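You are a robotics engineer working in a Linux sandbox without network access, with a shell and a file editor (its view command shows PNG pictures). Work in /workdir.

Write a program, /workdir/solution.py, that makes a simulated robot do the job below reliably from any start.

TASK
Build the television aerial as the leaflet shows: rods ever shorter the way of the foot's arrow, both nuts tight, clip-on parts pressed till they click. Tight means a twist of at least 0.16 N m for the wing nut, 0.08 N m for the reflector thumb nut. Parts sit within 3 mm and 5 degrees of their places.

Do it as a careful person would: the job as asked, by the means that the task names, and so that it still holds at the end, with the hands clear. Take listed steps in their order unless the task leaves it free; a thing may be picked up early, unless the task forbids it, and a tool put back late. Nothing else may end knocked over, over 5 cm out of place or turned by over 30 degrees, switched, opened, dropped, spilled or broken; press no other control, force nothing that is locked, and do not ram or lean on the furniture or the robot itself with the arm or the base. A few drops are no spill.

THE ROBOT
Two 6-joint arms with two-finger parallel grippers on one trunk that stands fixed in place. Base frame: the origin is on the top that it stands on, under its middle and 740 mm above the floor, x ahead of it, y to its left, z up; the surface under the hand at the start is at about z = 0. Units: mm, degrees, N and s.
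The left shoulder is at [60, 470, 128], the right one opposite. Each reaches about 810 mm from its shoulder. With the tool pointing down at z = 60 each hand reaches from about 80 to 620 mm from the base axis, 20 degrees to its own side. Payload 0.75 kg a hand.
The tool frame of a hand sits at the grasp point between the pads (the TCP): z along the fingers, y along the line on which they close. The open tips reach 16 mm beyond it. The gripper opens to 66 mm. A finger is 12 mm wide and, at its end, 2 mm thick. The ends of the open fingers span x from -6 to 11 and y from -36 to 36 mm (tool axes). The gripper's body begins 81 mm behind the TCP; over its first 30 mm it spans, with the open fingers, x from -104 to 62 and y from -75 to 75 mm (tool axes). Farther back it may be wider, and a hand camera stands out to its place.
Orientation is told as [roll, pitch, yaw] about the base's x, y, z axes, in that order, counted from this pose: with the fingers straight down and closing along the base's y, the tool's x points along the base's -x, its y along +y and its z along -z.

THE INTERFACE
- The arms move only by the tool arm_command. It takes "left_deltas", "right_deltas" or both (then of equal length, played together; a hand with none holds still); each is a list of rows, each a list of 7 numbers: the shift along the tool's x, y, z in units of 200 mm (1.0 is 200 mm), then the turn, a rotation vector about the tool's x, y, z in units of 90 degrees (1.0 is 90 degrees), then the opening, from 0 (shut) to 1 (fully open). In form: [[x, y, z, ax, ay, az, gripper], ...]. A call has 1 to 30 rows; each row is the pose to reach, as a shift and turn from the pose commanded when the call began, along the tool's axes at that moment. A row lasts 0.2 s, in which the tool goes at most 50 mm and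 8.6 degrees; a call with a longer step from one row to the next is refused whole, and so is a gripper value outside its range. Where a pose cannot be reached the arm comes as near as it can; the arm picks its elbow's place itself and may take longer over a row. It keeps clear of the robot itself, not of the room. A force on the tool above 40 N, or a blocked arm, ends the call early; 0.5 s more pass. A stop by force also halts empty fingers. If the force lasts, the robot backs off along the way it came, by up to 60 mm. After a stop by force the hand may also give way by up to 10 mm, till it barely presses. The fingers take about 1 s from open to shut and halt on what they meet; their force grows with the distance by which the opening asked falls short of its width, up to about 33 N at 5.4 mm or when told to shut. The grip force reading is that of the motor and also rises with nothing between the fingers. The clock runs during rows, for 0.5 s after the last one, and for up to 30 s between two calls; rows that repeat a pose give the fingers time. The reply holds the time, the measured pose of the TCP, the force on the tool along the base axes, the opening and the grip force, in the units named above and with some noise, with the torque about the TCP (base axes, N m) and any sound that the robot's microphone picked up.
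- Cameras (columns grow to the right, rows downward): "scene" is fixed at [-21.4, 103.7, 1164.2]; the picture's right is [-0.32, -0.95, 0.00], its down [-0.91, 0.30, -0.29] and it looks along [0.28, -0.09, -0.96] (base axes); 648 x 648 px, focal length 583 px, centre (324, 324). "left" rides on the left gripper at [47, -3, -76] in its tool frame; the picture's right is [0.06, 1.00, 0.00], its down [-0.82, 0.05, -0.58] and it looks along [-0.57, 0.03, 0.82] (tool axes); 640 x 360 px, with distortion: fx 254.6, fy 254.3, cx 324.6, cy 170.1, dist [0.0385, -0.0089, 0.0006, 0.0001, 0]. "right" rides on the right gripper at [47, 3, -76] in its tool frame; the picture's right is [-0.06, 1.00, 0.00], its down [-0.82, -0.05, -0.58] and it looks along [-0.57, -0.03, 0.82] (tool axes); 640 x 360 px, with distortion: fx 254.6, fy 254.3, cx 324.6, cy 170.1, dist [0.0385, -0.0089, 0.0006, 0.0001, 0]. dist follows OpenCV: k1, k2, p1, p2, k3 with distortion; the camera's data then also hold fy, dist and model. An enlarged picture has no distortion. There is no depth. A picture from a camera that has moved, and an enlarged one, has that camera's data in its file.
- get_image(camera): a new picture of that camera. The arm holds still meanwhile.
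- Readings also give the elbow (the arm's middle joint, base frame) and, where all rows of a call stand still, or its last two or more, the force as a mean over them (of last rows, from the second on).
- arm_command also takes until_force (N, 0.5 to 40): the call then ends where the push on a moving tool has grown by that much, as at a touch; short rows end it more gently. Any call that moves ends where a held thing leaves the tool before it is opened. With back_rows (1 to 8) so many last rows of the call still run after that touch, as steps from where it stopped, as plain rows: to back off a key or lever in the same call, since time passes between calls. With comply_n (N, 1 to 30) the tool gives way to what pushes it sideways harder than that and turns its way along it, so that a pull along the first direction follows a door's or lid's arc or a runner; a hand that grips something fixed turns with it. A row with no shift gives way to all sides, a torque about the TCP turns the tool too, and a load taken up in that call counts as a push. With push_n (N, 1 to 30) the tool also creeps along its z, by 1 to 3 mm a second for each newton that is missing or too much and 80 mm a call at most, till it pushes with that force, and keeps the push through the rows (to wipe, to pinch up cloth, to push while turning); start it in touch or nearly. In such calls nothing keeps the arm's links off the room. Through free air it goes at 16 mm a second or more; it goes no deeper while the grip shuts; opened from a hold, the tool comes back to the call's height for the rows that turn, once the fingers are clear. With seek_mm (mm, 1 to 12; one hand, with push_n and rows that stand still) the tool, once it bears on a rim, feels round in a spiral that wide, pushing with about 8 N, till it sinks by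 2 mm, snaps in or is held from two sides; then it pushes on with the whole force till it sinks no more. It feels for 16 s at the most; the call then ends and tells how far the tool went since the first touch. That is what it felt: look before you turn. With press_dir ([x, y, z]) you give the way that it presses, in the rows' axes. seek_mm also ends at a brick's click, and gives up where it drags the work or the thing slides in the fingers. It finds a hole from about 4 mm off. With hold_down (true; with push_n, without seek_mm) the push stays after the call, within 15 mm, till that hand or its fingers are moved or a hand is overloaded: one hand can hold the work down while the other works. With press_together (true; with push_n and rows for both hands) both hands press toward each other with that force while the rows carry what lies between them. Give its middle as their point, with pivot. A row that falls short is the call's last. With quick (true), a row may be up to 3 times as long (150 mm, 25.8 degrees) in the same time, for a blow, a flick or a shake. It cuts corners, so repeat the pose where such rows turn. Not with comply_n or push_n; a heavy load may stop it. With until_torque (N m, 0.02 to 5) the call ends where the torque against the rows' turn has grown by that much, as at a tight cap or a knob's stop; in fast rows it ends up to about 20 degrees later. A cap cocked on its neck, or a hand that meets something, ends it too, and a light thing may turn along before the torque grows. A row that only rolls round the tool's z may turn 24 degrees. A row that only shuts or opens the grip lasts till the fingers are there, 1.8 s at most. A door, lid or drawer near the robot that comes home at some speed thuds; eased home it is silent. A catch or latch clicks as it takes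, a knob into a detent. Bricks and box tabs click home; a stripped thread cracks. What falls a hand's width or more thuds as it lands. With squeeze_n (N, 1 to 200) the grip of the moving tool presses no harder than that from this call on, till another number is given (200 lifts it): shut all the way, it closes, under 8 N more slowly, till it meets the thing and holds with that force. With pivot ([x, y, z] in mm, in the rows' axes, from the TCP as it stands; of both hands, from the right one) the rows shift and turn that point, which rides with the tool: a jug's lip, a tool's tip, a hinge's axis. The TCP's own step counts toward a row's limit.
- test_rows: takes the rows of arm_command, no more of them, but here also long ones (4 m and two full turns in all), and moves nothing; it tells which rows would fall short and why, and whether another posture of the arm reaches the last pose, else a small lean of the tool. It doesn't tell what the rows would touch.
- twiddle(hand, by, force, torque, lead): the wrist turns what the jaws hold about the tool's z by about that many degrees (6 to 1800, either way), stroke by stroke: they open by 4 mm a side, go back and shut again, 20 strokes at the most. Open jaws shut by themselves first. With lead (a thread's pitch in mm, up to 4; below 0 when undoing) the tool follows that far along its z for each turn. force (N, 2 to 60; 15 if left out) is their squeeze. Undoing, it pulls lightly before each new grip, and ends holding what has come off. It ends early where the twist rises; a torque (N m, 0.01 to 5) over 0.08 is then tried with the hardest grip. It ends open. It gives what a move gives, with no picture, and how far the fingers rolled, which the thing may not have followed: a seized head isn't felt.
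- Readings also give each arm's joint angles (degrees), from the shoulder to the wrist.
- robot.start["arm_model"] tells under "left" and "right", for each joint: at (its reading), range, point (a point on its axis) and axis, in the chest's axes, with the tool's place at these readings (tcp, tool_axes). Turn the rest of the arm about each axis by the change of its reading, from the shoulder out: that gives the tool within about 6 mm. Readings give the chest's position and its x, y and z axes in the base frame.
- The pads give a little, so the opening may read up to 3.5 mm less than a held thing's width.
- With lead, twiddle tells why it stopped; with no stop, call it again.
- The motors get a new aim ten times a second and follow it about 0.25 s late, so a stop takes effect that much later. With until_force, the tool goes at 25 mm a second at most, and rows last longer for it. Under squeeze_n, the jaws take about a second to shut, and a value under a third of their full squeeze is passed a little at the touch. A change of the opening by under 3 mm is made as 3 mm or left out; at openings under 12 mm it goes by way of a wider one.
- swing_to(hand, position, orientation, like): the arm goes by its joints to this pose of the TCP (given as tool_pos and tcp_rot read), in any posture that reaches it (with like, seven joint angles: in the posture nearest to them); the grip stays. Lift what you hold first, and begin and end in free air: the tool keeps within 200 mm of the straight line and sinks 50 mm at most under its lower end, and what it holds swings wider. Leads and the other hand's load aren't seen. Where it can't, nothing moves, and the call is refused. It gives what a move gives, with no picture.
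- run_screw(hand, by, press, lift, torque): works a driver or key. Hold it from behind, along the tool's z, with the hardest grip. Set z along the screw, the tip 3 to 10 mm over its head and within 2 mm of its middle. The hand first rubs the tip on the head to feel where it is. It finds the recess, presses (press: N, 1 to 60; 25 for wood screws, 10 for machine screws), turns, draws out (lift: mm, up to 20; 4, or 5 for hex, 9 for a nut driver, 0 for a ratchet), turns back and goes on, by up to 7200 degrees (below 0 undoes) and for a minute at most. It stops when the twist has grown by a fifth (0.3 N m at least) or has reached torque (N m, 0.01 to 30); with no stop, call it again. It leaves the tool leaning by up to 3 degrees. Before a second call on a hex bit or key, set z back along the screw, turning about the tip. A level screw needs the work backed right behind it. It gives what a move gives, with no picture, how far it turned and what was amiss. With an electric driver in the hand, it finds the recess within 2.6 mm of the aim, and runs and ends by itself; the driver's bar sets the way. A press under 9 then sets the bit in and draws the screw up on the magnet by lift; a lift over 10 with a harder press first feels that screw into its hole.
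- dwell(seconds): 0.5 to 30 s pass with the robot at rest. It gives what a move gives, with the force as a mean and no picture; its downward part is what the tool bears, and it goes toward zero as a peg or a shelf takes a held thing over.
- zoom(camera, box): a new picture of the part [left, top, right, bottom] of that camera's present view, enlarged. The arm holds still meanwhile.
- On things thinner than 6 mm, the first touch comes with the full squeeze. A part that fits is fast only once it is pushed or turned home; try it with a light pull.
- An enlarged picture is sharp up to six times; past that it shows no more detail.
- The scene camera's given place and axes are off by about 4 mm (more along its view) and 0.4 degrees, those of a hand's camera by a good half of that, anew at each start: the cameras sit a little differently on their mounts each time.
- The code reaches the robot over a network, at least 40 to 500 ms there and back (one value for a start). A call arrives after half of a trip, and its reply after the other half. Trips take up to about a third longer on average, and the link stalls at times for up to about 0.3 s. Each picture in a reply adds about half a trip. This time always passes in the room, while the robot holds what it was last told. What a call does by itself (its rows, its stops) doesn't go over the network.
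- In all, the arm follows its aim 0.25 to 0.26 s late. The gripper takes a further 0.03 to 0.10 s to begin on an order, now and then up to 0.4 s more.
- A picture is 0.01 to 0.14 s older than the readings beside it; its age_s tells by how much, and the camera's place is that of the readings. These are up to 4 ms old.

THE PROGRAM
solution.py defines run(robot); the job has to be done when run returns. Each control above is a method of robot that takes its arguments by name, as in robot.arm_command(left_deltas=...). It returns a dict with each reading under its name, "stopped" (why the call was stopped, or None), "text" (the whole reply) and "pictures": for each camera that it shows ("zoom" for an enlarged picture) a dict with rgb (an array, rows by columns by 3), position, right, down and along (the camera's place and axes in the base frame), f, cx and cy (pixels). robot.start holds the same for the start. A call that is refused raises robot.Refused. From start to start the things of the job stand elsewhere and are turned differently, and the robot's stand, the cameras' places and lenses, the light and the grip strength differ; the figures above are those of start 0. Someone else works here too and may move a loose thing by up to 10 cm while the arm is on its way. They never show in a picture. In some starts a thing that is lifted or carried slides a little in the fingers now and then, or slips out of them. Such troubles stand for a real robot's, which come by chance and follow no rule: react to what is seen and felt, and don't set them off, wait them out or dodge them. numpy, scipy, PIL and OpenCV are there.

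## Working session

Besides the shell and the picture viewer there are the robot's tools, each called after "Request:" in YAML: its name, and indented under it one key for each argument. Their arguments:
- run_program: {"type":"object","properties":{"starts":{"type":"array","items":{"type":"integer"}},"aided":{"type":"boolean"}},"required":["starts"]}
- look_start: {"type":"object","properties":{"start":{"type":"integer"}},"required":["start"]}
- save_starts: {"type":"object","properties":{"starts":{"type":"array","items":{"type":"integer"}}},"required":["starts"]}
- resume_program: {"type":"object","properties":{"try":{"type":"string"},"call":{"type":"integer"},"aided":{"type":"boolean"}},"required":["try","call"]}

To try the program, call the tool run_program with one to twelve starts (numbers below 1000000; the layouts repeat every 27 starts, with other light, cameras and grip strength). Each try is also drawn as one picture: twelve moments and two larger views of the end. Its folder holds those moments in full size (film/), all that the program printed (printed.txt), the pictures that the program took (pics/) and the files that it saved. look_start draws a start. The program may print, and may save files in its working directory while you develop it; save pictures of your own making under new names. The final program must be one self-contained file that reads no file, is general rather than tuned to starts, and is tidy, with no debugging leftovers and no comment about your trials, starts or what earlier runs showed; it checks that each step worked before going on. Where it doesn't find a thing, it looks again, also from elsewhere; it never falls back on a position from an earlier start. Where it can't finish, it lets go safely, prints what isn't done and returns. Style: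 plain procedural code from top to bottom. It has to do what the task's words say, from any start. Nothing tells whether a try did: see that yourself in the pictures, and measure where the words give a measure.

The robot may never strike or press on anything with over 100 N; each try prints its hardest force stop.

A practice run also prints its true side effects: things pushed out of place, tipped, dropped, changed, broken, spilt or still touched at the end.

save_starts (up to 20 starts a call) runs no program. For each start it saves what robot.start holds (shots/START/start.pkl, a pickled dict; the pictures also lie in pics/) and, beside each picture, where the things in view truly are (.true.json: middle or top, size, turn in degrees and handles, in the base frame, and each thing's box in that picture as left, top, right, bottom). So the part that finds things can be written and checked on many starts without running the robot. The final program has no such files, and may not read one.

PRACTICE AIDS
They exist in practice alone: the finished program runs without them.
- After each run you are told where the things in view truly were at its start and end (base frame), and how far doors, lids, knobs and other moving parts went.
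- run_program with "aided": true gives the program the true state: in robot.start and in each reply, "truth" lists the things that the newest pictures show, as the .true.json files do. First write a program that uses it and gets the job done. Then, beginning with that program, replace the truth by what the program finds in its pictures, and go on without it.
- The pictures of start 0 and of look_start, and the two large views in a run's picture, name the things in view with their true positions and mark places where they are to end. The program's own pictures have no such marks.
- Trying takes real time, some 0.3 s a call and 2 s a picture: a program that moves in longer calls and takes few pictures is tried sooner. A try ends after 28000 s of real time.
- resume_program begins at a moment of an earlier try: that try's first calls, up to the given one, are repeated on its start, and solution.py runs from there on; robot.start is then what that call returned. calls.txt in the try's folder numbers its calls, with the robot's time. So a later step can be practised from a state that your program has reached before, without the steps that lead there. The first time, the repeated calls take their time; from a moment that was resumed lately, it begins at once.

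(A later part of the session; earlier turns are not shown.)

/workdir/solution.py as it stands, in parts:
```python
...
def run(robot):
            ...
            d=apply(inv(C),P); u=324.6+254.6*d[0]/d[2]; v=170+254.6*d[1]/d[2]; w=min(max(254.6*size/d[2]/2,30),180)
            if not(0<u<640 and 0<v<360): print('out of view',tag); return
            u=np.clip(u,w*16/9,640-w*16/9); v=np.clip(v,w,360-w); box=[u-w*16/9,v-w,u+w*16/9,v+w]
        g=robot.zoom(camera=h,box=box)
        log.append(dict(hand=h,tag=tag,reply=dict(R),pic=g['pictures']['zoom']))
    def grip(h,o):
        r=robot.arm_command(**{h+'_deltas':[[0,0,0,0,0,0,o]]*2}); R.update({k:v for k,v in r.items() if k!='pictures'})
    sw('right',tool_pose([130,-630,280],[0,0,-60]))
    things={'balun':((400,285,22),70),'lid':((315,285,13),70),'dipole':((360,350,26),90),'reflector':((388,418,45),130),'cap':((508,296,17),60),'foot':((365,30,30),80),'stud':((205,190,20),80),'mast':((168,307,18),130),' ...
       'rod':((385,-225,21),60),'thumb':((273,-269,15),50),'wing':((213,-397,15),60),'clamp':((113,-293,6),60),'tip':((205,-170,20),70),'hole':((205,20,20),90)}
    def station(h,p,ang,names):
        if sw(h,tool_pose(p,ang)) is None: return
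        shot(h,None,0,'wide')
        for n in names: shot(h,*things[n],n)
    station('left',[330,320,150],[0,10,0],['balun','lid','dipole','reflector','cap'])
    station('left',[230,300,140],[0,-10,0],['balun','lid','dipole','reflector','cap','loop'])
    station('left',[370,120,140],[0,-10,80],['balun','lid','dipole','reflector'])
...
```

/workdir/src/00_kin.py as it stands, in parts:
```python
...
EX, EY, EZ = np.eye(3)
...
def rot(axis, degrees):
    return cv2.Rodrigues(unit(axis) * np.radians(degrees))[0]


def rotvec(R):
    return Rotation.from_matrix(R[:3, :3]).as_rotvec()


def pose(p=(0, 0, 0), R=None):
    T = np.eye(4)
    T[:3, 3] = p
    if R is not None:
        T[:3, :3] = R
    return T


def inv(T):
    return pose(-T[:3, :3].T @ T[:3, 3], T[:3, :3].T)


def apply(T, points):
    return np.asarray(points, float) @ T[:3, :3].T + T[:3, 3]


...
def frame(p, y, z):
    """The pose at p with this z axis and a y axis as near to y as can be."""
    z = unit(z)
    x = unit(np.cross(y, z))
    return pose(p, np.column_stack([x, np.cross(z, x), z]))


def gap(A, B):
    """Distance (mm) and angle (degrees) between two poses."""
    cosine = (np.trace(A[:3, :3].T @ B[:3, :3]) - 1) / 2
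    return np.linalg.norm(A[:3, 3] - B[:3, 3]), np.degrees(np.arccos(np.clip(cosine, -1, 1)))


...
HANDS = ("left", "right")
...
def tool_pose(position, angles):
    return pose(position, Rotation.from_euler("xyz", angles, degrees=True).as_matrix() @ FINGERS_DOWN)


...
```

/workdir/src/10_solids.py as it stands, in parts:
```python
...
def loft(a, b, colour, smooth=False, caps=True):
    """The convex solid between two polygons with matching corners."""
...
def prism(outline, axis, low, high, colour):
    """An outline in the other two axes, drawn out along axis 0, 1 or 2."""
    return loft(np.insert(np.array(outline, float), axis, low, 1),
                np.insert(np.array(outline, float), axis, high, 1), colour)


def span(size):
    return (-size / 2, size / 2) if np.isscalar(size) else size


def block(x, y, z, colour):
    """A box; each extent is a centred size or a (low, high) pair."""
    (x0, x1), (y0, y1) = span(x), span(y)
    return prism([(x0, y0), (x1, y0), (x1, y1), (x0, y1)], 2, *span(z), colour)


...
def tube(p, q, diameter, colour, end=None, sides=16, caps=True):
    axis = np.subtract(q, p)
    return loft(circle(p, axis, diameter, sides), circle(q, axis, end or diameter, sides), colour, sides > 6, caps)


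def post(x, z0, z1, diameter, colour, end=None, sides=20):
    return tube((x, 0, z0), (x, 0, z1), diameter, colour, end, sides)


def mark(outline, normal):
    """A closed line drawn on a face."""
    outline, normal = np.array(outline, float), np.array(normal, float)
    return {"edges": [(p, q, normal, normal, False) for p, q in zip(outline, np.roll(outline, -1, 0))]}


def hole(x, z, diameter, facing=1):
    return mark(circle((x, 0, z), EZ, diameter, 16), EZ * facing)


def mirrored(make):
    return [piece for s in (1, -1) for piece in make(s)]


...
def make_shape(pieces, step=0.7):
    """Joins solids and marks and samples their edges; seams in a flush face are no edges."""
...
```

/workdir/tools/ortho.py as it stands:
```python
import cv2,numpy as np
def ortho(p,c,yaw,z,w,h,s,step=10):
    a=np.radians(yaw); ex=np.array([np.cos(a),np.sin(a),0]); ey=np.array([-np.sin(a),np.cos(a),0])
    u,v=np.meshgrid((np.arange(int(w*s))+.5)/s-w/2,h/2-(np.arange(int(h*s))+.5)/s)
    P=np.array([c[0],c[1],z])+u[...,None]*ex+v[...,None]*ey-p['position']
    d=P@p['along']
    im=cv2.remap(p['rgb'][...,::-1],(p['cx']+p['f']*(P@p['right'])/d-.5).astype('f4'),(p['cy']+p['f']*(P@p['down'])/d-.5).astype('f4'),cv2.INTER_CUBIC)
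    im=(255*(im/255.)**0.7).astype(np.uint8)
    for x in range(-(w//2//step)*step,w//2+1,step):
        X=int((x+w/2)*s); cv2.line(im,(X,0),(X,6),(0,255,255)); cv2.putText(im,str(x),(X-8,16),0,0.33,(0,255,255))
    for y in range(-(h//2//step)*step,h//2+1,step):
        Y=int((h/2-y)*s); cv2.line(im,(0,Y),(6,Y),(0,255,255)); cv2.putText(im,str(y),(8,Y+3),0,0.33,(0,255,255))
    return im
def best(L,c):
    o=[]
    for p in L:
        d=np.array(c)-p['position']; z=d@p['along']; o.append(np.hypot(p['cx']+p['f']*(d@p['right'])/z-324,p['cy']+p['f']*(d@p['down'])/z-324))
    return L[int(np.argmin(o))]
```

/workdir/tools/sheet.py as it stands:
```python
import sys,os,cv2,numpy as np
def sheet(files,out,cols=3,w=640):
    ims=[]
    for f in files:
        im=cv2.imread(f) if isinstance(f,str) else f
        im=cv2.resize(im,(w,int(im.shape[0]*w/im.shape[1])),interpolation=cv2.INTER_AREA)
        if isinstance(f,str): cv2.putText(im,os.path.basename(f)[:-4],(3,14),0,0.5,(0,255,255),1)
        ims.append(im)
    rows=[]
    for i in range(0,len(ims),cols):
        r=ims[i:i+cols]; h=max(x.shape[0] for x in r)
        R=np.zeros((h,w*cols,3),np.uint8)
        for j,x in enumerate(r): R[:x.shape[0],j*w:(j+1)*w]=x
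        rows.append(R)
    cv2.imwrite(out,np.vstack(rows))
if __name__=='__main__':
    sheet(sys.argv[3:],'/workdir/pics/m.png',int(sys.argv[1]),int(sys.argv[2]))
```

View /workdir/pics/m.png

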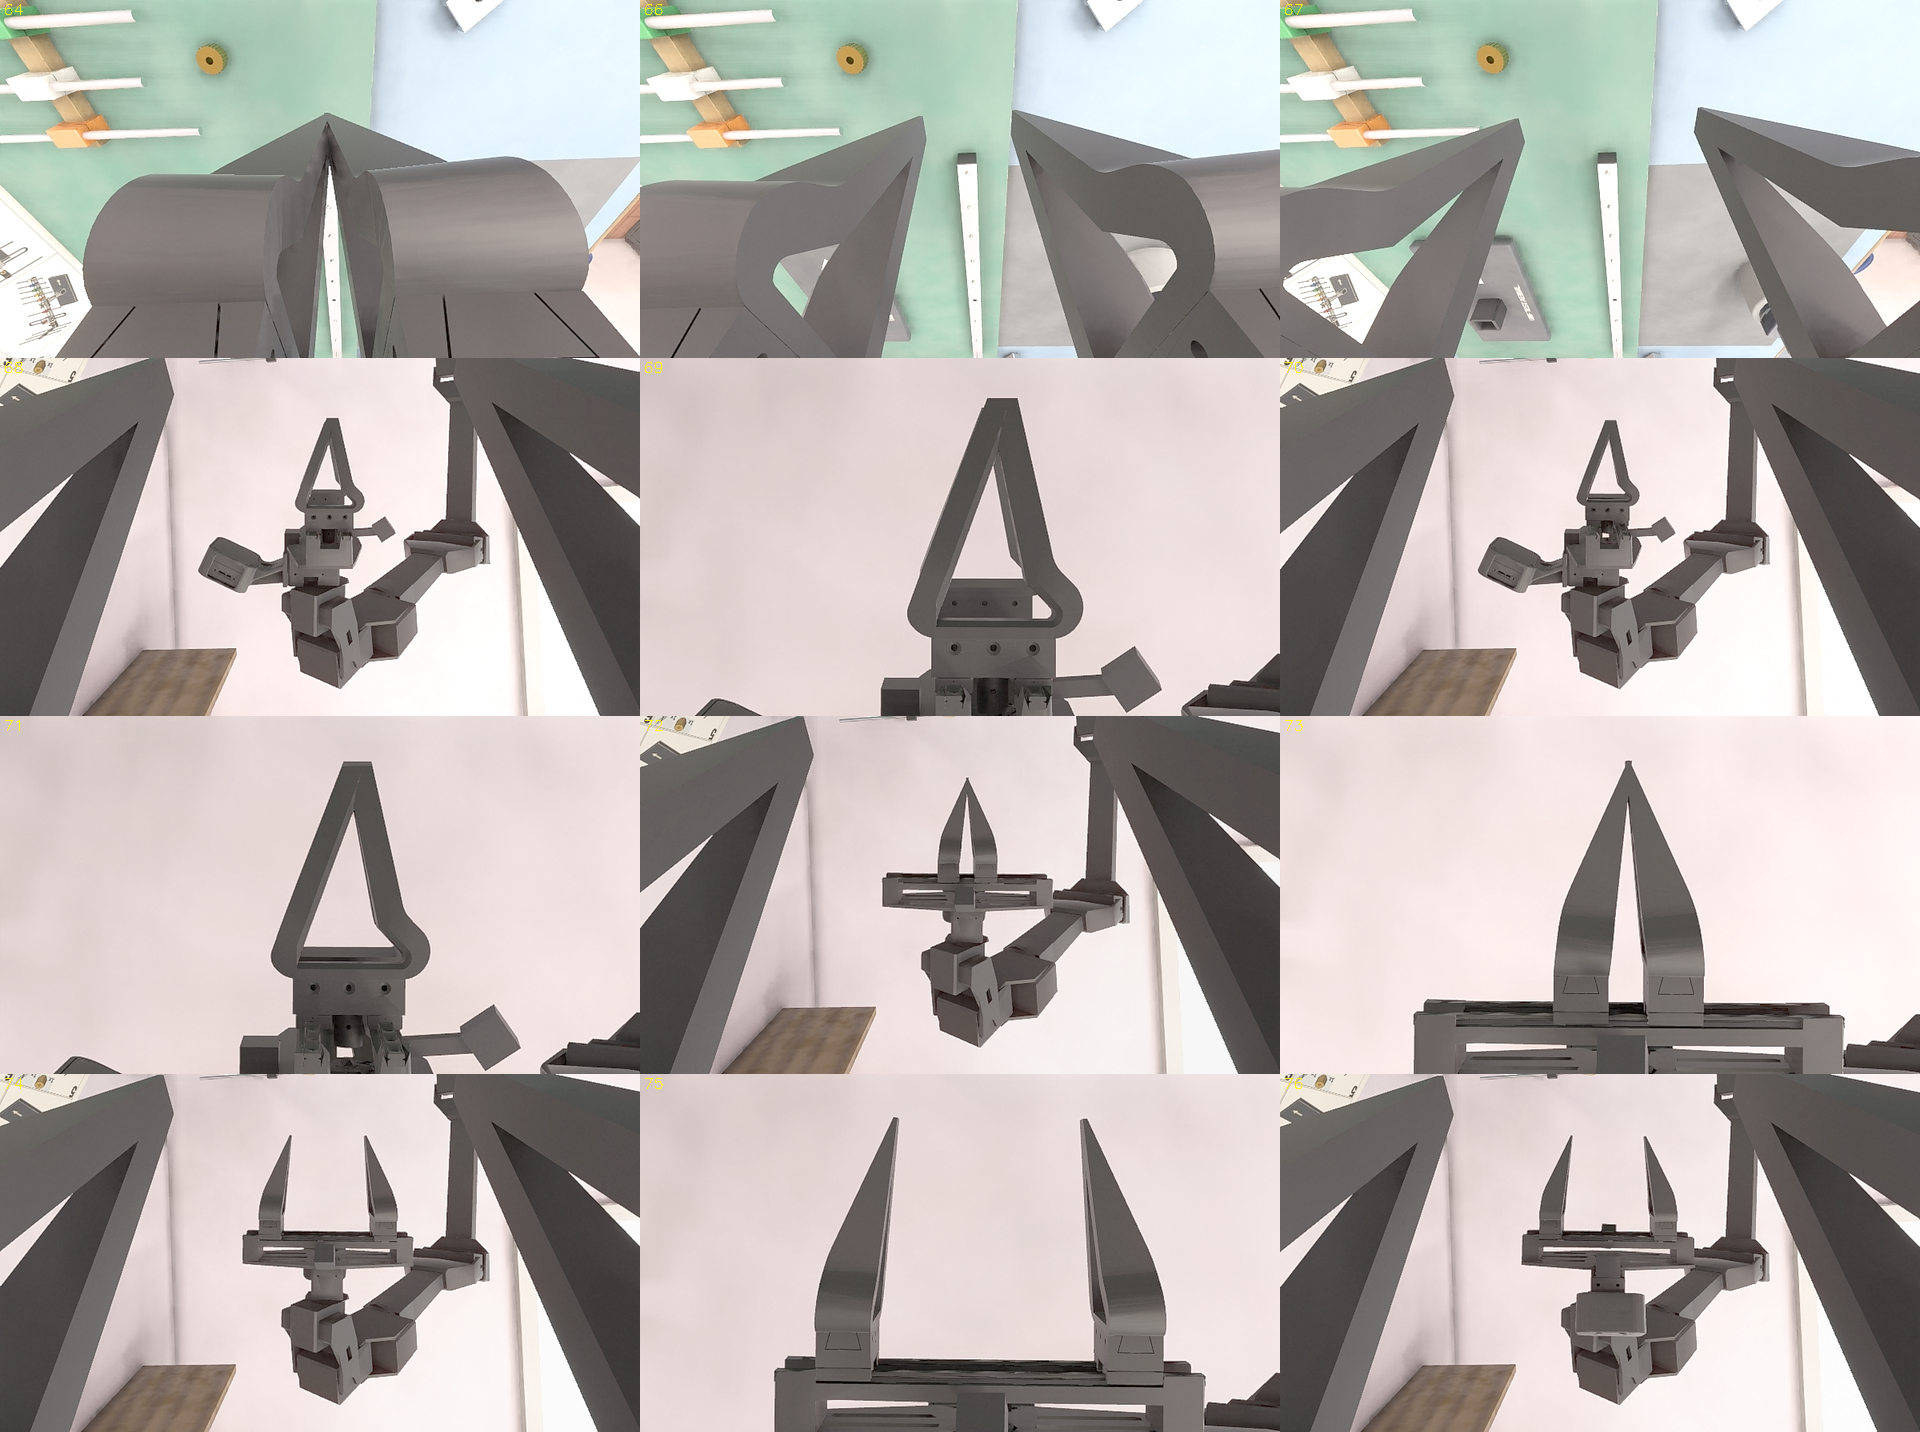

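```bash
cd /workdir; cat > src/20_parts.py <<'E'

# ---------------------------------------------------------------- the kit (x: the way of the arrow, z: up)

RODS = {"red": (200, -55), "orange": (188, 44), "yellow": (176, 84),
        "green": (164, 124), "blue": (152, 164), "white": (140, 202)}  # length, place on the boom
STUD_AT, DIPOLE_AT = -170, -120


def channel(x, width, leg, web, colour, gap=None):
    """An upturned U that straddles the boom; z = 0 is where it lies on the boom."""
    inner, outer = (gap or P('ch_in', 15.6)) / 2, width / 2
    return [block(x, width, (0, web), colour)] + mirrored(lambda s: [prism(
        [(s * inner, 0), (s * outer, 0), (s * outer, -leg), (s * (inner + P('ch_cw', 1.5)), -leg),
         (s * inner, P('ch_ch', 1.5) - leg)], 0, *span(x), colour)])


def walls(x, y, wall, z, colour):
    return mirrored(lambda s: [block(sorted((s * x / 2, s * (x / 2 - wall))), y, z, colour),
                               block(x - 2 * wall, sorted((s * y / 2, s * (y / 2 - wall))), z, colour)])


def rod_pieces(colour):
    half, height = RODS[colour][0] / 2, P('rod_z', 7.5)
    return channel(14, P('rod_w', 21.6), P('rod_leg', 12.0), P('rod_top', 13.0), colour) + [
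        tube((0, -half, height), (0, half, height), P('rod_d', 5.0), "metal", sides=12)]


def foot_pieces():
    top, outer, inner = P('foot_t', 10.0), P('sock_o', 30.6), P('sock_i', 22.6)
    arrow = [(P('ar0', 50.0), -4), (P('ar1', 80.0), -4), (P('ar1', 80.0), -P('ar2', 11.0)), (P('ar3', 100.0), 0),
             (P('ar1', 80.0), P('ar2', 11.0)), (P('ar1', 80.0), 4), (P('ar0', 50.0), 4)]
    across = P('sock_c', 26.6)
    return [block(240, 110, (0, top), "dark"), mark([(x, y, top) for x, y in arrow], EZ)] + mirrored(
        lambda s: [block(sorted((s * inner / 2, s * outer / 2)), across, (top, 40), "black"),
                   block(across, sorted((s * inner / 2, s * outer / 2)), (top, 40), "black")])


def mast_pieces():
    low, seat, rim = P('mast_low', 92.0), P('mast_seat', 96.0), P('mast_rim', 102.0)
    width, inner = P('mast_w', 21.6), P('mast_in', 15.6)
    return [block(20, 20, (0, low), "metal"), block(64, width, (low, seat), "black"),
            post(0, seat, P('mast_top', 121.0), P('bolt_d', 4.6), "metal", sides=10)] + mirrored(
        lambda s: [block(64, sorted((s * inner / 2, s * width / 2)), (seat, rim), "black")])


def boom_pieces():
    pegs = [P('p0', -120.0), P('p1', -55.0), P('p2', 44.0), P('p3', 84.0), P('p4', 124.0), P('p5', 164.0), P('p6', 202.0)]
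    return [block(420, 15, (-15, 0), "metal"), hole(0, 0, P('boom_hole', 6.0)), hole(0, -15, P('boom_hole', 6.0), -1),
            post(P('stud', -170.0), 0, P('stud_h', 9.5), P('stud_d', 3.6), "metal", sides=10)] + [
        post(x, 0, P('peg_h', 2.2), P('peg_d', 3.6), "metal", sides=10) for x in pegs]


def clamp_pieces():
    web = P('cl_web', 3.0)
    return channel(30, P('cl_w', 21.6), P('cl_leg', 8.0), web, "metal") + [
        hole(0, web, P('cl_hole', 6.0)), hole(0, 0, P('cl_hole', 6.0), -1)]


def wing_nut_pieces():
    wing = [(P('w0x', 6.0), P('w0z', 2.0)), (P('w1x', 17.0), P('w1z', 9.0)), (P('w2x', 18.0), P('w2z', 17.0)),
            (P('w3x', 11.0), P('w3z', 17.0)), (P('w4x', 5.0), P('w4z', 9.0))]
    hub = P('hub_h', 9.0)
    return [post(0, 0, hub, P('hub_d', 13.6), "metal"), hole(0, hub, P('w_hole', 5.4)), hole(0, 0, P('w_hole', 5.4), -1)] + mirrored(
        lambda s: [prism([(s * x, z) for x, z in wing], 1, *span(P('wing_t', 3.0)), "metal")])


def reflector_pieces():
    back, web, width = P('rf_back', -40.0), P('rf_web', 3.0), P('rf_w', 21.6)
    bars = (P('rf_z0', 15.0), P('rf_z1', 48.0), P('rf_z2', 80.0))
    x = P('rf_x', -34.0)
    return channel((back, P('rf_front', 10.0)), width, P('rf_leg', 11.0), web, "black") + [
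        block((P('rf_p0', -40.0), P('rf_p1', -28.0)), P('rf_pw', 14.0), (web, P('rf_top', 89.0)), "black"),
        hole(0, web, P('rf_hole', 4.8))] + [
        tube((x, -125, z), (x, 125, z), P('rf_d', 6.0), "metal", sides=12) for z in bars]


def thumb_nut_pieces():
    collar = P('th_c', 4.0)
    return [post(0, 0, collar, P('th_cd', 11.0), "brass"), post(0, collar, P('th_h', 14.0), P('th_d', 15.7), "brass"),
            hole(0, P('th_h', 14.0), P('th_hole', 4.4)), hole(0, 0, P('th_hole', 4.4), -1)]


def dipole_pieces():
    floor, rim, z, x, reach = P('dp_floor', 6.0), P('dp_rim', 24.0), P('dp_z', 11.0), P('dp_x', 11.0), P('dp_r', 102.0)
    bend = [(x * np.cos(a), reach + x * np.sin(a), z) for a in np.radians([0, 45, 90, 135, 180])]
    path = [(x, 22, z)] + bend + [(-x, 22, z)]
    loop = mirrored(lambda s: [tube(np.multiply(p, (1, s, 1)), np.multiply(q, (1, s, 1)), P('dp_d', 6.0), "metal", sides=10,
                                    caps=False) for p, q in zip(path, path[1:])])
    return (channel(P('dp_l', 30.0), P('dp_w', 21.6), P('dp_leg', 12.0), P('dp_web', 3.0), "black")
            + [block(38, 44, (P('dp_web', 3.0), floor), "black")] + walls(38, 44, P('dp_wall', 3.0), (floor, rim), "black") + loop)


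def balun_pieces():
    board, nut, neck = P('bl_t', 1.6), P('bl_hex', 12.0), P('bl_neck', 27.0)
    hexagon = [(P('bl_hd', 6.4) * np.cos(a), P('bl_hd', 6.4) * np.sin(a)) for a in np.radians(np.arange(6) * 60)]
    return [block(P('bl_x', 31.0), P('bl_y', 37.0), (0, board), "board"), prism(hexagon, 2, board, nut, "metal"),
            post(0, nut, neck, P('bl_d', 9.4), "brass"), post(0, neck, P('bl_top', 31.0), P('bl_d', 9.4), "brass", end=P('bl_e', 4.0))] + mirrored(
        lambda s: [block(P('bl_cx', 12.0), sorted((s * P('bl_c0', 9.5), s * P('bl_c1', 15.0))), (board, P('bl_cz', 5.6)), "dark")])


def lid_pieces():
    top, skirt = P('ld_top', 3.0), P('ld_skirt', 7.0)
    x, y = P('ld_x', 43.0), P('ld_y', 49.0)
    return [block(x, y, (0, top), "grey"), hole(0, top, P('ld_hole', 10.4)), hole(0, 0, P('ld_hole', 10.4), -1)] + walls(
        x, y, 2, (-skirt, 0), "grey")


def cap_pieces():
    d, h = P('cap_d', 16.0), P('cap_h', 15.0)
    return [post(0, 0, h, d, "red"), post(0, h, P('cap_top', 17.0), d, "red", end=P('cap_e', 12.0)), hole(0, 0, P('cap_hole', 10.0), -1)]


PIECES = {"foot": foot_pieces, "mast": mast_pieces, "boom": boom_pieces, "clamp": clamp_pieces,
          "wing nut": wing_nut_pieces, "reflector": reflector_pieces, "thumb nut": thumb_nut_pieces,
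          "dipole": dipole_pieces, "balun": balun_pieces, "lid": lid_pieces, "cap": cap_pieces}
E
cat > src/30_vision.py <<'E'

# ---------------------------------------------------------------- seeing: fit the edges of known shapes to pictures
# A body is a dict with a pose "T" and a "shape"; a camera is a dict with a pose "T".

def camera_pose(picture):
    axes = np.column_stack([picture["right"], picture["down"], picture["along"]])
    return pose(picture["position"], Rotation.from_matrix(axes).as_matrix())


def make_view(picture, camera):
    image = cv2.GaussianBlur(np.asarray(picture["rgb"], np.float32), (0, 0), 0.8)
    slope = np.linalg.norm(image[::3, 2::3][:, :-1] - image[::3, :-2:3][:, :-1], axis=2) / 2
    grain = np.median(slope / (image[::3, 2::3][:, :-1].mean(2) + 30))
    return {"camera": camera, "f": picture["f"], "centre": np.array([picture["cx"], picture["cy"]]) - 0.5,
            "image": image, "size": np.array(image.shape[1::-1]), "faint": max(0.008, 2.0 * grain)}


def project(view, points):
    """Pixels of points that are given in the camera's frame."""
    return view["centre"] + view["f"] * points[..., :2] / np.maximum(points[..., 2:], 1e-3)


def hidden(points, eye, body, grow):
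    """Which of the points (room frame) the body hides from the eye."""
    back = inv(body["T"])
    points, eye, shape = apply(back, points), apply(back, eye), body["shape"]
    rays = points - eye
    share = np.clip((shape["centre"] - eye) @ rays.T / np.sum(rays * rays, 1), 0, 1)
    near = np.linalg.norm(eye + share[:, None] * rays - shape["centre"], axis=1) < shape["radius"] + grow + 1
    out = np.zeros(len(points), bool)
    if near.any():
        normals, offsets = shape["planes"][:, :3].astype(np.float32), (shape["planes"][:, 3] + grow).astype(np.float32)
        start = points[near].astype(np.float32) @ normals.T - offsets
        fall = start - (normals @ eye.astype(np.float32) - offsets)
        cross = start / np.where(np.abs(fall) < 1e-6, np.float32(1e-6), fall)
        enter = np.maximum.reduceat(np.where(fall >= 0, cross, np.float32(0)), shape["first"], axis=1)
        leave = np.minimum.reduceat(np.where(fall < 0, cross, np.float32(1)), shape["first"], axis=1)
        out[near] = np.any(np.minimum(leave, 1) > np.maximum(enter, 0), axis=1)
    return out


def outline(view, body, others=(), most=300, border=4):
    """The body's visible edge samples: their indices, pixels, normals in the picture and depths."""
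    shape = body["shape"]
    M = inv(view["camera"]["T"]) @ body["T"]
    eye = inv(M)[:3, 3]
    rays = eye - shape["points"]
    fa, fb = np.einsum("ij,ij->i", rays, shape["na"]) > 0, np.einsum("ij,ij->i", rays, shape["nb"]) > 0
    index = np.flatnonzero(np.where(shape["smooth"], fa != fb, fa | fb))
    local = apply(M, shape["points"][index])
    pixels = project(view, local)
    tangents = project(view, local + 0.1 * shape["along"][index] @ M[:3, :3].T) - pixels
    length = np.linalg.norm(tangents, axis=1)
    keep = (local[:, 2] > 20) & np.all((pixels > border) & (pixels < view["size"] - 1 - border), 1)
    keep = np.flatnonzero(keep & (length * local[:, 2] > 0.025 * view["f"]))
    keep = keep[::1 + len(keep) // (2 * most)]
    points, eye = apply(body["T"], shape["points"][index[keep]]), view["camera"]["T"][:3, 3]
    free = ~hidden(points, eye, body, -0.06)
    for other in others:
        if other is not body and free.any():
            free[free] = ~hidden(points[free], eye, other, other.get("halo", -0.3))
    keep = keep[free]
    keep = keep[np.unique(np.linspace(0, len(keep) - 1, min(most, len(keep))).astype(int))]
    normals = tangents[keep, ::-1] * [1, -1] / length[keep, None]
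    return index[keep], pixels[keep], normals, local[keep, 2]


def edges_across(view, pixels, normals, reach):
    """The four strongest edges along each normal: their offsets and strengths (0 to 1)."""
    steps = np.arange(-reach - 2, reach + 3, dtype=np.float32)
    aside = np.array([-2.5, 0, 2.5])[None, :, None, None] * (normals[:, ::-1] * [1, -1])[:, None, None, :]
    grid = pixels[:, None, None, :] + aside + steps[None, None, :, None] * normals[:, None, None, :]
    profile = cv2.remap(view["image"], grid.reshape(-1, len(steps), 2).astype(np.float32), None, cv2.INTER_LINEAR,
                        borderMode=cv2.BORDER_REPLICATE).reshape(len(pixels), 3, len(steps), 3).mean(1)
    slope = np.linalg.norm(profile[:, 2:] - profile[:, :-2], axis=2) / 2
    before, here, after = slope[:, :-2], slope[:, 1:-1], slope[:, 2:]
    contrast = np.where((here >= before) & (here > after), here / (profile[:, 2:-2].mean(2) + 30), 0)
    offsets = steps[2:-2] + (after - before) / np.maximum(2 * (2 * here - before - after), 1e-6)
    best = np.argsort(-contrast, axis=1)[:, :4]
    contrast = np.take_along_axis(contrast, best, 1)
    strength = contrast ** 2 / (contrast ** 2 + (2 * view["faint"]) ** 2)
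    return np.take_along_axis(offsets, best, 1), strength * (0.5 + 0.5 * contrast / (contrast[:, :1] + 1e-6))


def edge_maps(view, shrink):
    """For eight directions, how near each pixel of the shrunk picture is to an edge with that normal."""
    if ("edges", shrink) not in view:
        image = cv2.resize(view["image"], None, fx=1 / shrink, fy=1 / shrink, interpolation=cv2.INTER_AREA)
        level = 8 * (cv2.blur(image, (3, 3)).mean(2) + 30)
        gx, gy = cv2.Sobel(image, cv2.CV_32F, 1, 0), cv2.Sobel(image, cv2.CV_32F, 0, 1)
        c, s = (gx * gx - gy * gy).sum(2) / level ** 2, 2 * (gx * gy).sum(2) / level ** 2
        power = np.hypot(c, s) + 1e-9
        strength = power / (power + (2.5 * view["faint"] * shrink ** 0.5) ** 2)
        strength *= power / cv2.dilate(power, np.ones((3, 3)))
        maps = []
        for angle in np.arange(8) * np.pi / 4:
            response = strength * np.maximum((c * float(np.cos(angle)) + s * float(np.sin(angle))) / power, 0) ** 2
            near = np.maximum(response, 0.8 * cv2.dilate(response, np.ones((3, 3))))
            maps.append(np.maximum(near, 0.45 * cv2.dilate(response, np.ones((5, 5)))))
        view["edges", shrink] = np.array(maps, np.float32)
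    return view["edges", shrink]


def slide_scores(maps, layers, pixels, reach):
    """The mean of the maps under the pixels, for every shift of up to reach pixels."""
    total = np.zeros((2 * reach + 1, 2 * reach + 1), np.float32)
    height, width = maps.shape[1:]
    for layer, (u, v) in zip(layers.tolist(), np.round(pixels).astype(int).tolist()):
        u0, v0, u1, v1 = max(u - reach, 0), max(v - reach, 0), min(u + reach + 1, width), min(v + reach + 1, height)
        if u1 > u0 and v1 > v0:
            total[v0 - v + reach:v1 - v + reach, u0 - u + reach:u1 - u + reach] += maps[layer, v0:v1, u0:u1]
    return total / max(len(pixels), 1)


def directions(normals):
    return np.round(np.arctan2(normals[:, 1], normals[:, 0]) * 8 / np.pi).astype(int) % 8


def best_shift(view, pixels, normals, reach):
    """The shift of up to reach pixels that lays the samples on edges best."""
    shrink = 2 if reach < 40 else 3 if reach < 90 else 4
    small = int(reach / shrink) + 1
    scores = slide_scores(edge_maps(view, shrink), directions(normals), (pixels + 0.5) / shrink - 0.5, small)
    steps = np.arange(-small, small + 1)
    scores -= 0.06 * np.hypot(*np.meshgrid(steps, steps)) / small
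    v, u = np.unravel_index(np.argmax(scores), scores.shape)
    return np.array([steps[u], steps[v]]) * shrink


def cross_matrix(v):
    return np.array([[0, -v[2], v[1]], [v[2], 0, -v[0]], [-v[1], v[0], 0]])


def tie(a, b, mm, degrees, relative=None):
    """What is known beforehand: b stays at its pose relative to a (or to the room) within so much."""
    if relative is None:
        relative = b["T"].copy() if a is None else inv(a["T"]) @ b["T"]
    return a, b, relative, 1 / np.concatenate([np.broadcast_to(mm, 3), np.radians(np.broadcast_to(degrees, 3))])


def solve_poses(matches, ties, free, blur):
    """One Gauss-Newton step on the free poses; edges count by how near they are, on the scale blur."""
    slot = {id(node): slice(6 * i, 6 * i + 6) for i, node in enumerate(free)}
    H, g = 1e-9 * np.eye(6 * len(free)), np.zeros(6 * len(free))

    def add(terms, residual, weight):
        terms = [(slot[id(node)], J) for node, J in terms if id(node) in slot]
        for rows, J in terms:
            g[rows] += J.T @ (weight * residual)
            for columns, K in terms:
                H[rows, columns] += J.T @ (weight[:, None] * K)

    for m in matches:
        view, body, normals = m["view"], m["body"], m["normals"]
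        M = inv(view["camera"]["T"]) @ body["T"]
        local = apply(M, m["points"])
        scale = view["f"] / local[:, 2]
        miss = np.sum(project(view, local) * normals, 1)[:, None] - m["at"]
        sigma = np.hypot(0.6, 0.08 * scale)
        off = miss if m["guide"] is None else m["guide"][:, None] - m["at"]
        odds = m["strength"] * np.exp(-0.5 * (off / np.maximum(sigma, blur * m["reach"])[:, None]) ** 2)
        residual = np.sum(odds * miss, 1) / (odds.sum(1) + 1e-9)
        m.update(guide=None, weight=odds.sum(1) / (odds.sum(1) + 0.15), residual=residual, sigma=sigma)
        G = scale[:, None] * np.column_stack([normals, -np.sum(normals * local[:, :2], 1) / local[:, 2]])
        B = G @ M[:3, :3]
        weight = m["weight"] / (9 * np.maximum(sigma, 0.5 * blur * m["reach"]) ** 2)
        add([(body, np.hstack([B, np.cross(m["points"], B)])), (view["camera"], np.hstack([-G, np.cross(G, local)]))],
            residual, weight)
        m["terms"] = (B, G, local, weight)
    for a, b, relative, stiffness in ties:
        error = inv(relative if a is None else a["T"] @ relative) @ b["T"]
        back = inv(relative)
        R = back[:3, :3]
        lever = np.block([[R, cross_matrix(back[:3, 3]) @ R], [np.zeros((3, 3)), R]])
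        add([(b, np.eye(6)), (a, -lever)], np.concatenate([error[:3, 3], rotvec(error)]), stiffness ** 2)
    step = -np.linalg.solve(H, g)
    for node in free:
        d = step[slot[id(node)]]
        node["T"] = node["T"] @ pose(d[:3], cv2.Rodrigues(d[3:])[0])
    return H


def fit(views, bodies, free, ties, others=(), search=0.0, rounds=(10, 5, 3), most=300):
    """Moves the free bodies and cameras till the bodies' edges lie on the pictures' edges.

    With search (mm), each body is first slid over each picture by up to that much.
    Notes in each body which share of its edges was "matched", out of how many "seen"."""
    others = list(others) + [b for b in bodies if not any(b is o for o in others)]
    for turn, reach in enumerate(rounds):
        matches = []
        for view, body in itertools.product(views, bodies):
            index, pixels, normals, depths = outline(view, body, others, most)
            if len(index) < 8:
                continue
            if search and turn == 0:
                pixels = pixels + best_shift(view, pixels, normals, search * view["f"] / np.median(depths))
            offsets, strength = edges_across(view, pixels, normals, reach)
            guide = np.sum(pixels * normals, 1)
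            matches.append({"view": view, "body": body, "points": body["shape"]["points"][index], "index": index,
                            "normals": normals, "at": guide[:, None] + offsets, "strength": strength,
                            "guide": guide, "reach": reach})
        for blur in (0.5, 0.4, 0.3, 0.2):
            information = solve_poses(matches, ties, free, blur)
    for body in bodies:
        weights = np.concatenate([m["weight"] for m in matches if m["body"] is body] + [[]])
        body["seen"], body["matched"] = len(weights), np.mean(weights > 0.5) if len(weights) else 0.0
    return information, matches

E
cat > tools/dev.py <<'E'
import sys,os,json,pickle,glob,time
sys.path.insert(0,'/workdir/tools')
from sheet import sheet
DIMS=json.load(open('/workdir/dims.json')) if os.path.exists('/workdir/dims.json') else {}
USED={}
def P(name,v):
    v=DIMS.get(name,v); USED[name]=v; return v
for _f in sorted(glob.glob('/workdir/src/*.py')): exec(compile(open(_f).read(),_f,'exec'))
np.set_printoptions(precision=2,suppress=True,linewidth=200)
def draw(view,bodies,others=(),gamma=0.7,most=1500):
    im=(255*(np.clip(view['image'][...,::-1],0,255)/255.)**gamma).astype(np.uint8).copy()
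    for b in bodies:
        i,px,n,d=outline(view,b,list(bodies)+list(others),most)
        for u,v in np.round(px).astype(int): im[v,u]=(255,0,255)
    return im
E
cat > tools/start1.py <<'E'
from dev import *
def pieces(n): return rod_pieces(n) if n in RODS else PIECES[n]()
def start1_bodies():
    B={}
    def put(n,c,yaw,R=None):
        sh=make_shape(pieces(n)); R=rot(EZ,yaw)@(np.eye(3) if R is None else R)
        B[n]={'name':n,'shape':sh,'T':pose(np.array(c)-R@sh['centre'],R)}
    put('foot',(365,30,28),-90);put('boom',(205,20,20.25),-90);put('clamp',(113,-293,5.5),-138);put('reflector',(388,418,58),-86)
    put('balun',(400,285,23.5),-90);put('mast',(168,307,18),142,rot(EX,83));put('wing nut',(213,-397,15),169,rot(EX,90))
    for c,y in (('red',-330),('orange',-225),('yellow',-400),('green',-295),('blue',-365),('white',-260)): put(c,(385,y,20.5),-90)
    put('thumb nut',(273,-269,15),37);put('dipole',(360,350,26),-90);put('lid',(315,285,13),-90);put('cap',(508,296,16.5),-93)
    return B
E
python3 - <<'E'
import sys; sys.path.insert(0,'tools')
from start1 import *
t=time.time(); B=start1_bodies(); print(time.time()-t,{n:len(b['shape']['points']) for n,b in B.items()})
D=pickle.load(open('runs/004_start1/tiles.pkl','rb')); C=pickle.load(open('runs/004_start1/close.pkl','rb'))
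cam={'T':camera_pose(D['scene'])}; T0=cam['T'].copy()
V=[make_view(p,cam) for p in D['tiles']]
t=time.time()
fit(V,[B[n] for n in('foot','boom','lid','dipole','red')],[cam],[tie(None,cam,6,0.5)],search=20)
print(time.time()-t,gap(T0,cam['T']),[(n,b.get('matched')) for n,b in B.items()])
V=[make_view(p,cam) for p in C]
from ortho import best
ims=[]
for n in('mast','wing nut','reflector','dipole','balun','orange'):
    b=B[n]; p=best(C,b['T'][:3,3]); v=make_view(p,cam)
    if n in('mast','wing nut'):
        res=[]
        for s in (0,180):
            R=rot(EZ,s); c=apply(b['T'],b['shape']['centre']); bb=dict(b,T=pose(c)@pose(R=R)@pose(-c)@b['T'])
            fit([v],[bb],[bb],[tie(None,bb,2,3)],search=4); res.append((bb['matched'],s,bb))
        print(n,[r[:2] for r in res]); b=max(res,key=lambda r:r[0])[2]
    ims.append(draw(v,[b])[100:548])
sheet(ims,'pics/m.png',3,648)
E
```

```text
0.11305356025695801 {'foot': 3191, 'boom': 3302, 'clamp': 718, 'reflector': 13901, 'balun': 1502, 'mast': 2104, 'wing nut': 658, 'red': 3652, 'orange': 3436, 'yellow': 3220, 'green': 3028, 'blue': 2812, 'white': 2620, 'thumb nut': 672, 'dipole': 7230, 'lid': 1198, 'cap': 768}
0.3195209503173828 (np.float64(10.798976831407012), np.float64(0.9446793363923516)) [('foot', np.float64(0.468013468013468)), ('boom', np.float64(0.8423934298005475)), ('clamp', None), ('reflector', None), ('balun', None), ('mast', None), ('wing nut', None), ('red', np.float64(0.8778325123152709)), ('orange', None), ('yellow', None), ('green', None), ('blue', None), ('white', None), ('thumb nut', None), ('dipole', np.float64(0.83)), ('lid', np.float64(0.7800829875518672)), ('cap', None)]
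mast [(np.float64(0.9166666666666666), 0), (np.float64(0.29), 180)]
wing nut [(np.float64(0.7625418060200669), 0), (np.float64(0.44), 180)]
```

View /workdir/pics/m.png

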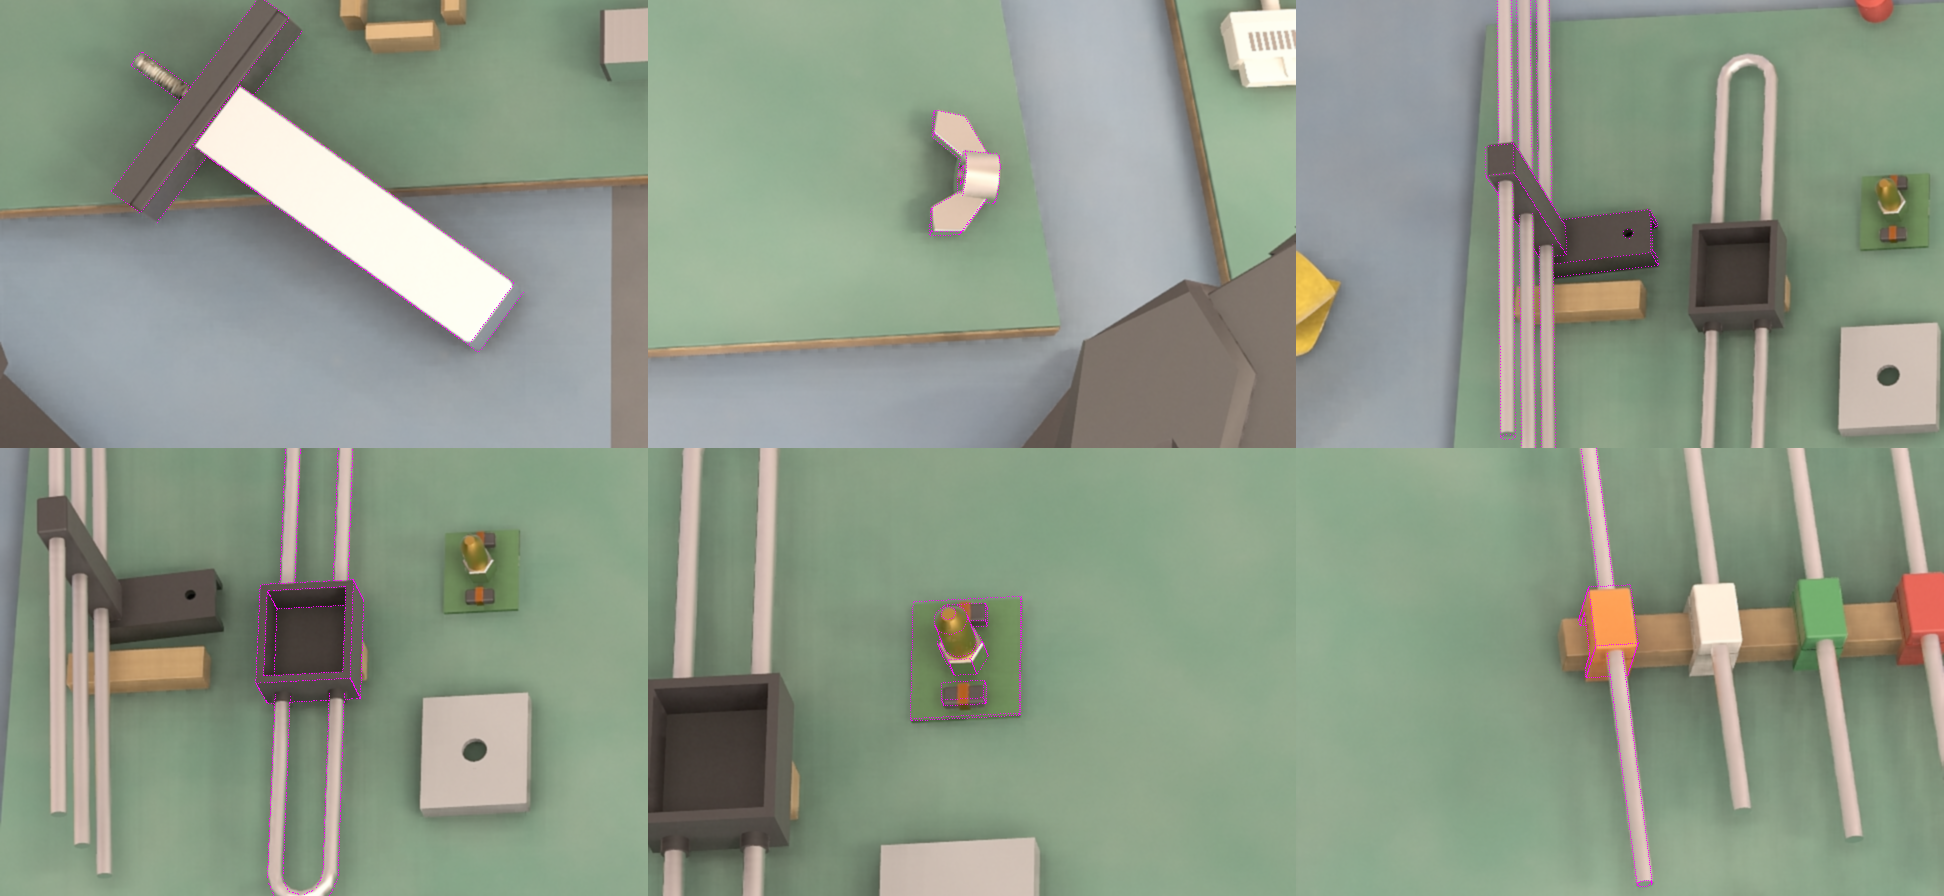

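```bash
cd /workdir; cat >> src/20_parts.py <<'E'


def finger_pieces(s):
    """One finger, with y = 0 at its pad."""
    def section(z, x0, x1, y0, y1):
        return [(x0, s * y0, z), (x1, s * y0, z), (x1, s * y1, z), (x0, s * y1, z)]

    tip = section(P('f_z', 16.0), P('f_x0', -2.5), P('f_x1', 7.5), P('f_y0', 0.0), P('f_y1', 1.2))
    middle = section(-30, P('g_x0', -19.0), P('g_x1', 21.5), P('g_y0', 4.0), P('g_y1', 19.0))
    knuckle = section(-50, -29, 30, 5.5, 26)
    return [loft(tip, middle, "black")] + [dict(solid, edges=[]) for solid in (
        loft(middle, knuckle, "black"), loft(knuckle, section(-81, -25, 25, 7, 27), "black"))]
E
cat > tools/ba.py <<'E'
from dev import *
import dev
def ends(pieces):
    E=[e for s in pieces for e in s['edges']]
    return np.array([e[0] for e in E]),np.array([e[1] for e in E])
def derivs(make,fixed=()):
    dev.USED.clear(); p,q=ends(make()); out={}
    for k,v in list(dev.USED.items()):
        if k in fixed: continue
        dev.DIMS[k]=v+0.01; p2,q2=ends(make()); dev.DIMS[k]=v
        out[k]=((p2-p)/0.01,(q2-q)/0.01)
    return out
def bundle(views,bodies,free,ties,fixed=(),its=4,prior=1.0,others=(),rounds=(5,3)):
    for it in range(its):
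        H,matches=fit(views,bodies,free,ties,others=others,rounds=rounds,most=400)
        cache={}
        for b in bodies:
            if b['name'] not in cache: cache[b['name']]=derivs(b['make'],fixed)
        names=sorted({k for d in cache.values() for k in d}); n=len(H); slot={id(x):slice(6*i,6*i+6) for i,x in enumerate(free)}
        F=np.zeros((n+len(names),)*2); F[:n,:n]=H; F[n:,n:]=np.eye(len(names))/prior**2; g=np.zeros(len(F))
        for m in matches:
            B,G,local,w=m['terms']; b=m['body']; e=b['shape']['edge'][m['index']]; s=b['shape']['share'][m['index']][:,None]
            Jp=np.zeros((len(w),len(names)))
            for k,(dp,dq) in cache[b['name']].items(): Jp[:,names.index(k)]=np.sum(B*(dp[e]*(1-s)+dq[e]*s),1)
            F[n:,n:]+=Jp.T@(w[:,None]*Jp); g[n:]+=Jp.T@(w*m['residual'])
            for node,J in((b,np.hstack([B,np.cross(m['points'],B)])),(m['view']['camera'],np.hstack([-G,np.cross(G,local)]))):
                if id(node) in slot: X=J.T@(w[:,None]*Jp); F[slot[id(node)],n:]+=X; F[n:,slot[id(node)]]+=X.T
        C=np.linalg.inv(F); d=-C@g
        for node in free:
            x=d[slot[id(node)]]; node['T']=node['T']@pose(x[:3],cv2.Rodrigues(x[3:])[0])
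        for k,x in zip(names,d[n:]): dev.DIMS[k]=float(dev.DIMS[k]+np.clip(x,-1,1))
        sh={}
        for b in bodies:
            if b['name'] not in sh: sh[b['name']]=make_shape(b['make']())
            b['shape']=sh[b['name']]
    print(' '.join(f"{k}={dev.DIMS[k]:.2f}~{np.sqrt(C[n+i,n+i]):.2f}" for i,k in enumerate(names)))
def save(): json.dump(dev.DIMS,open('/workdir/dims.json','w'))
E
cat > /tmp/f.py <<'E'
import sys; sys.path.insert(0,'/workdir/tools')
from ba import *
def undist(p):
    K=np.array([[p['f'],0,p['cx']],[0,p['fy'],p['cy']],[0,0,1]]); K2=K.copy(); K2[1,1]=p['f']
    q=dict(p); q['rgb']=cv2.undistort(p['rgb'],K,np.array(p['dist'],float),None,K2); return q
def fingers(w): return lambda: [dict(x,planes=x['planes']+np.outer(x['planes'][:,1]*s*w/2,[0,0,0,1]),corners=x['corners']+EY*s*w/2,edges=[(e[0]+EY*s*w/2,e[1]+EY*s*w/2,*e[2:]) for e in x['edges']]) for s in(1,-1) for x in finger_pieces(s)]
groups=[]
for i in range(20):
    s=pickle.load(open(f'/workdir/shots/{i}/start.pkl','rb'))
    for h in HANDS:
        T=tool_pose(s[h+'_tool_pos'],s[h+'_tcp_rot']); p=undist(s['pictures'][h]); cam={'T':inv(T)@camera_pose(p)}
        if i<2: print(cam['T'].round(3),p['f'],p['cx'],p['cy'],p['dist'])
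        groups.append((make_view(p,cam),s[h+'_grip_width']))
b={'name':'f','make':fingers(66),'T':np.eye(4)}; b['shape']=make_shape(b['make']())
V=[g[0] for g in groups]; cams=[v['camera'] for v in V]; T0=[c['T'].copy() for c in cams]; ties=[tie(None,c,1.5,0.2) for c in cams]
ims=[draw(V[0],[b])]
fit(V,[b],cams,ties,search=5)
bundle(V,[b],cams,ties,fixed=('f_z',),its=8,rounds=(8,4))
D=np.array([np.r_[c['T'][:3,3]-t[:3,3],np.degrees(rotvec(inv(t)@c['T']))] for c,t in zip(cams,T0)]); print(D.mean(0),D.std(0),b['matched'])
ims+=[draw(V[k],[b]) for k in (0,1)]
sheet(ims,'/workdir/pics/m.png',3,640); save()
E
python3 /tmp/f.py
```

```text
[[  0.06  -0.82  -0.57  46.26]
 [  1.     0.05   0.04  -2.9 ]
 [ -0.    -0.58   0.82 -74.57]
 [  0.     0.     0.     1.  ]] 254.6 324.6 170.1 [ 0.04 -0.01  0.    0.    0.  ]
[[ -0.06  -0.82  -0.57  47.82]
 [  1.    -0.05  -0.03   2.92]
 [ -0.    -0.58   0.82 -75.75]
 [  0.     0.     0.     1.  ]] 254.6 324.6 170.1 [ 0.04 -0.01  0.    0.    0.  ]
[[  0.06  -0.82  -0.57  48.13]
 [  1.     0.05   0.03  -3.44]
 [  0.    -0.57   0.82 -74.33]
 [  0.     0.     0.     1.  ]] 254.6 324.6 170.1 [ 0.04 -0.01  0.    0.    0.  ]
[[ -0.06  -0.82  -0.57  45.95]
 [  1.    -0.05  -0.04   3.13]
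 [  0.    -0.57   0.82 -76.05]
 [  0.     0.     0.     1.  ]] 254.6 324.6 170.1 [ 0.04 -0.01  0.    0.    0.  ]
f_x0=-4.80~0.32 f_x1=5.26~0.27 f_y0=0.05~0.10 f_y1=1.45~0.18 g_x0=-19.88~0.68 g_x1=19.47~0.30 g_y0=3.50~0.28 g_y1=17.32~0.46
[16.02  0.8   6.48  0.39  0.02 -0.02] [1.38 1.94 1.53 0.05 0.08 0.09] 0.2256875
```

View /workdir/pics/m.png

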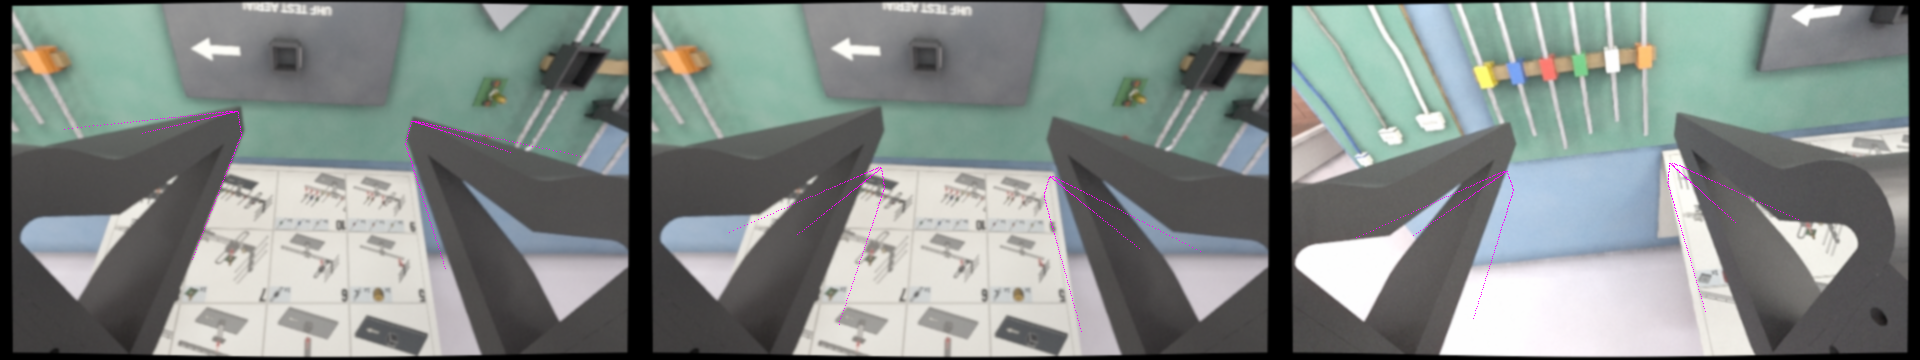

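```bash
cd /workdir; rm dims.json; sed -i 's/C=np.linalg.inv(F); d=-C@g/C=np.linalg.inv(F); d=-C@g; d*=min(1,0.7\/np.abs(d[n:]).max())/' tools/ba.py
sed -i "s/^b={'name':'f'/dev.DIMS.update(g_x1=19.0,g_y0=4.6)\nb={'name':'f'/; s/^fit(V,\[b\],cams,ties,search=5)/fit(V,[b],cams,ties,search=4); ims.append(draw(V[0],[b])); print(b['matched'])/; s/for k in (0,1)/for k in (1,)/" /tmp/f.py; python3 /tmp/f.py | tail -3
```

```text
0.6681666666666667
f_x0=3.10~0.26 f_x1=12.92~0.24 f_y0=-0.45~0.09 f_y1=1.05~0.18 g_x0=-15.37~0.56 g_x1=23.80~0.24 g_y0=5.12~0.28 g_y1=20.08~0.48
[ 5.15  0.1   1.53 -0.42 -0.01  0.  ] [1.45 1.89 2.26 0.12 0.08 0.1 ] 0.7813125
```

```bash
cd /workdir; rm dims.json; python3 - <<'E'
s=open('tools/ba.py').read()
s=s.replace("        cache={}\n","""        before=[x['T'].copy() for x in free]; H=solve_poses(matches,ties,free,0.2)
        step=np.concatenate([np.r_[(inv(t)@x['T'])[:3,3],rotvec(inv(t)@x['T'])] for t,x in zip(before,free)])
        for t,x in zip(before,free): x['T']=t
        cache={}
""").replace("g=np.zeros(len(F))","g=np.zeros(len(F)); g[:n]=-H@step")
open('tools/ba.py','w').write(s)
E
python3 /tmp/f.py | tail -3
```

```text
0.6681666666666667
f_x0=-1.39~0.25 f_x1=8.74~0.24 f_y0=-0.37~0.09 f_y1=0.24~0.15 g_x0=-14.90~0.53 g_x1=18.23~0.25 g_y0=2.65~0.27 g_y1=19.67~0.49
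[-0.01  0.1   0.08  0.   -0.01 -0.01] [1.51 1.85 2.14 0.08 0.08 0.12] 0.9636875
```

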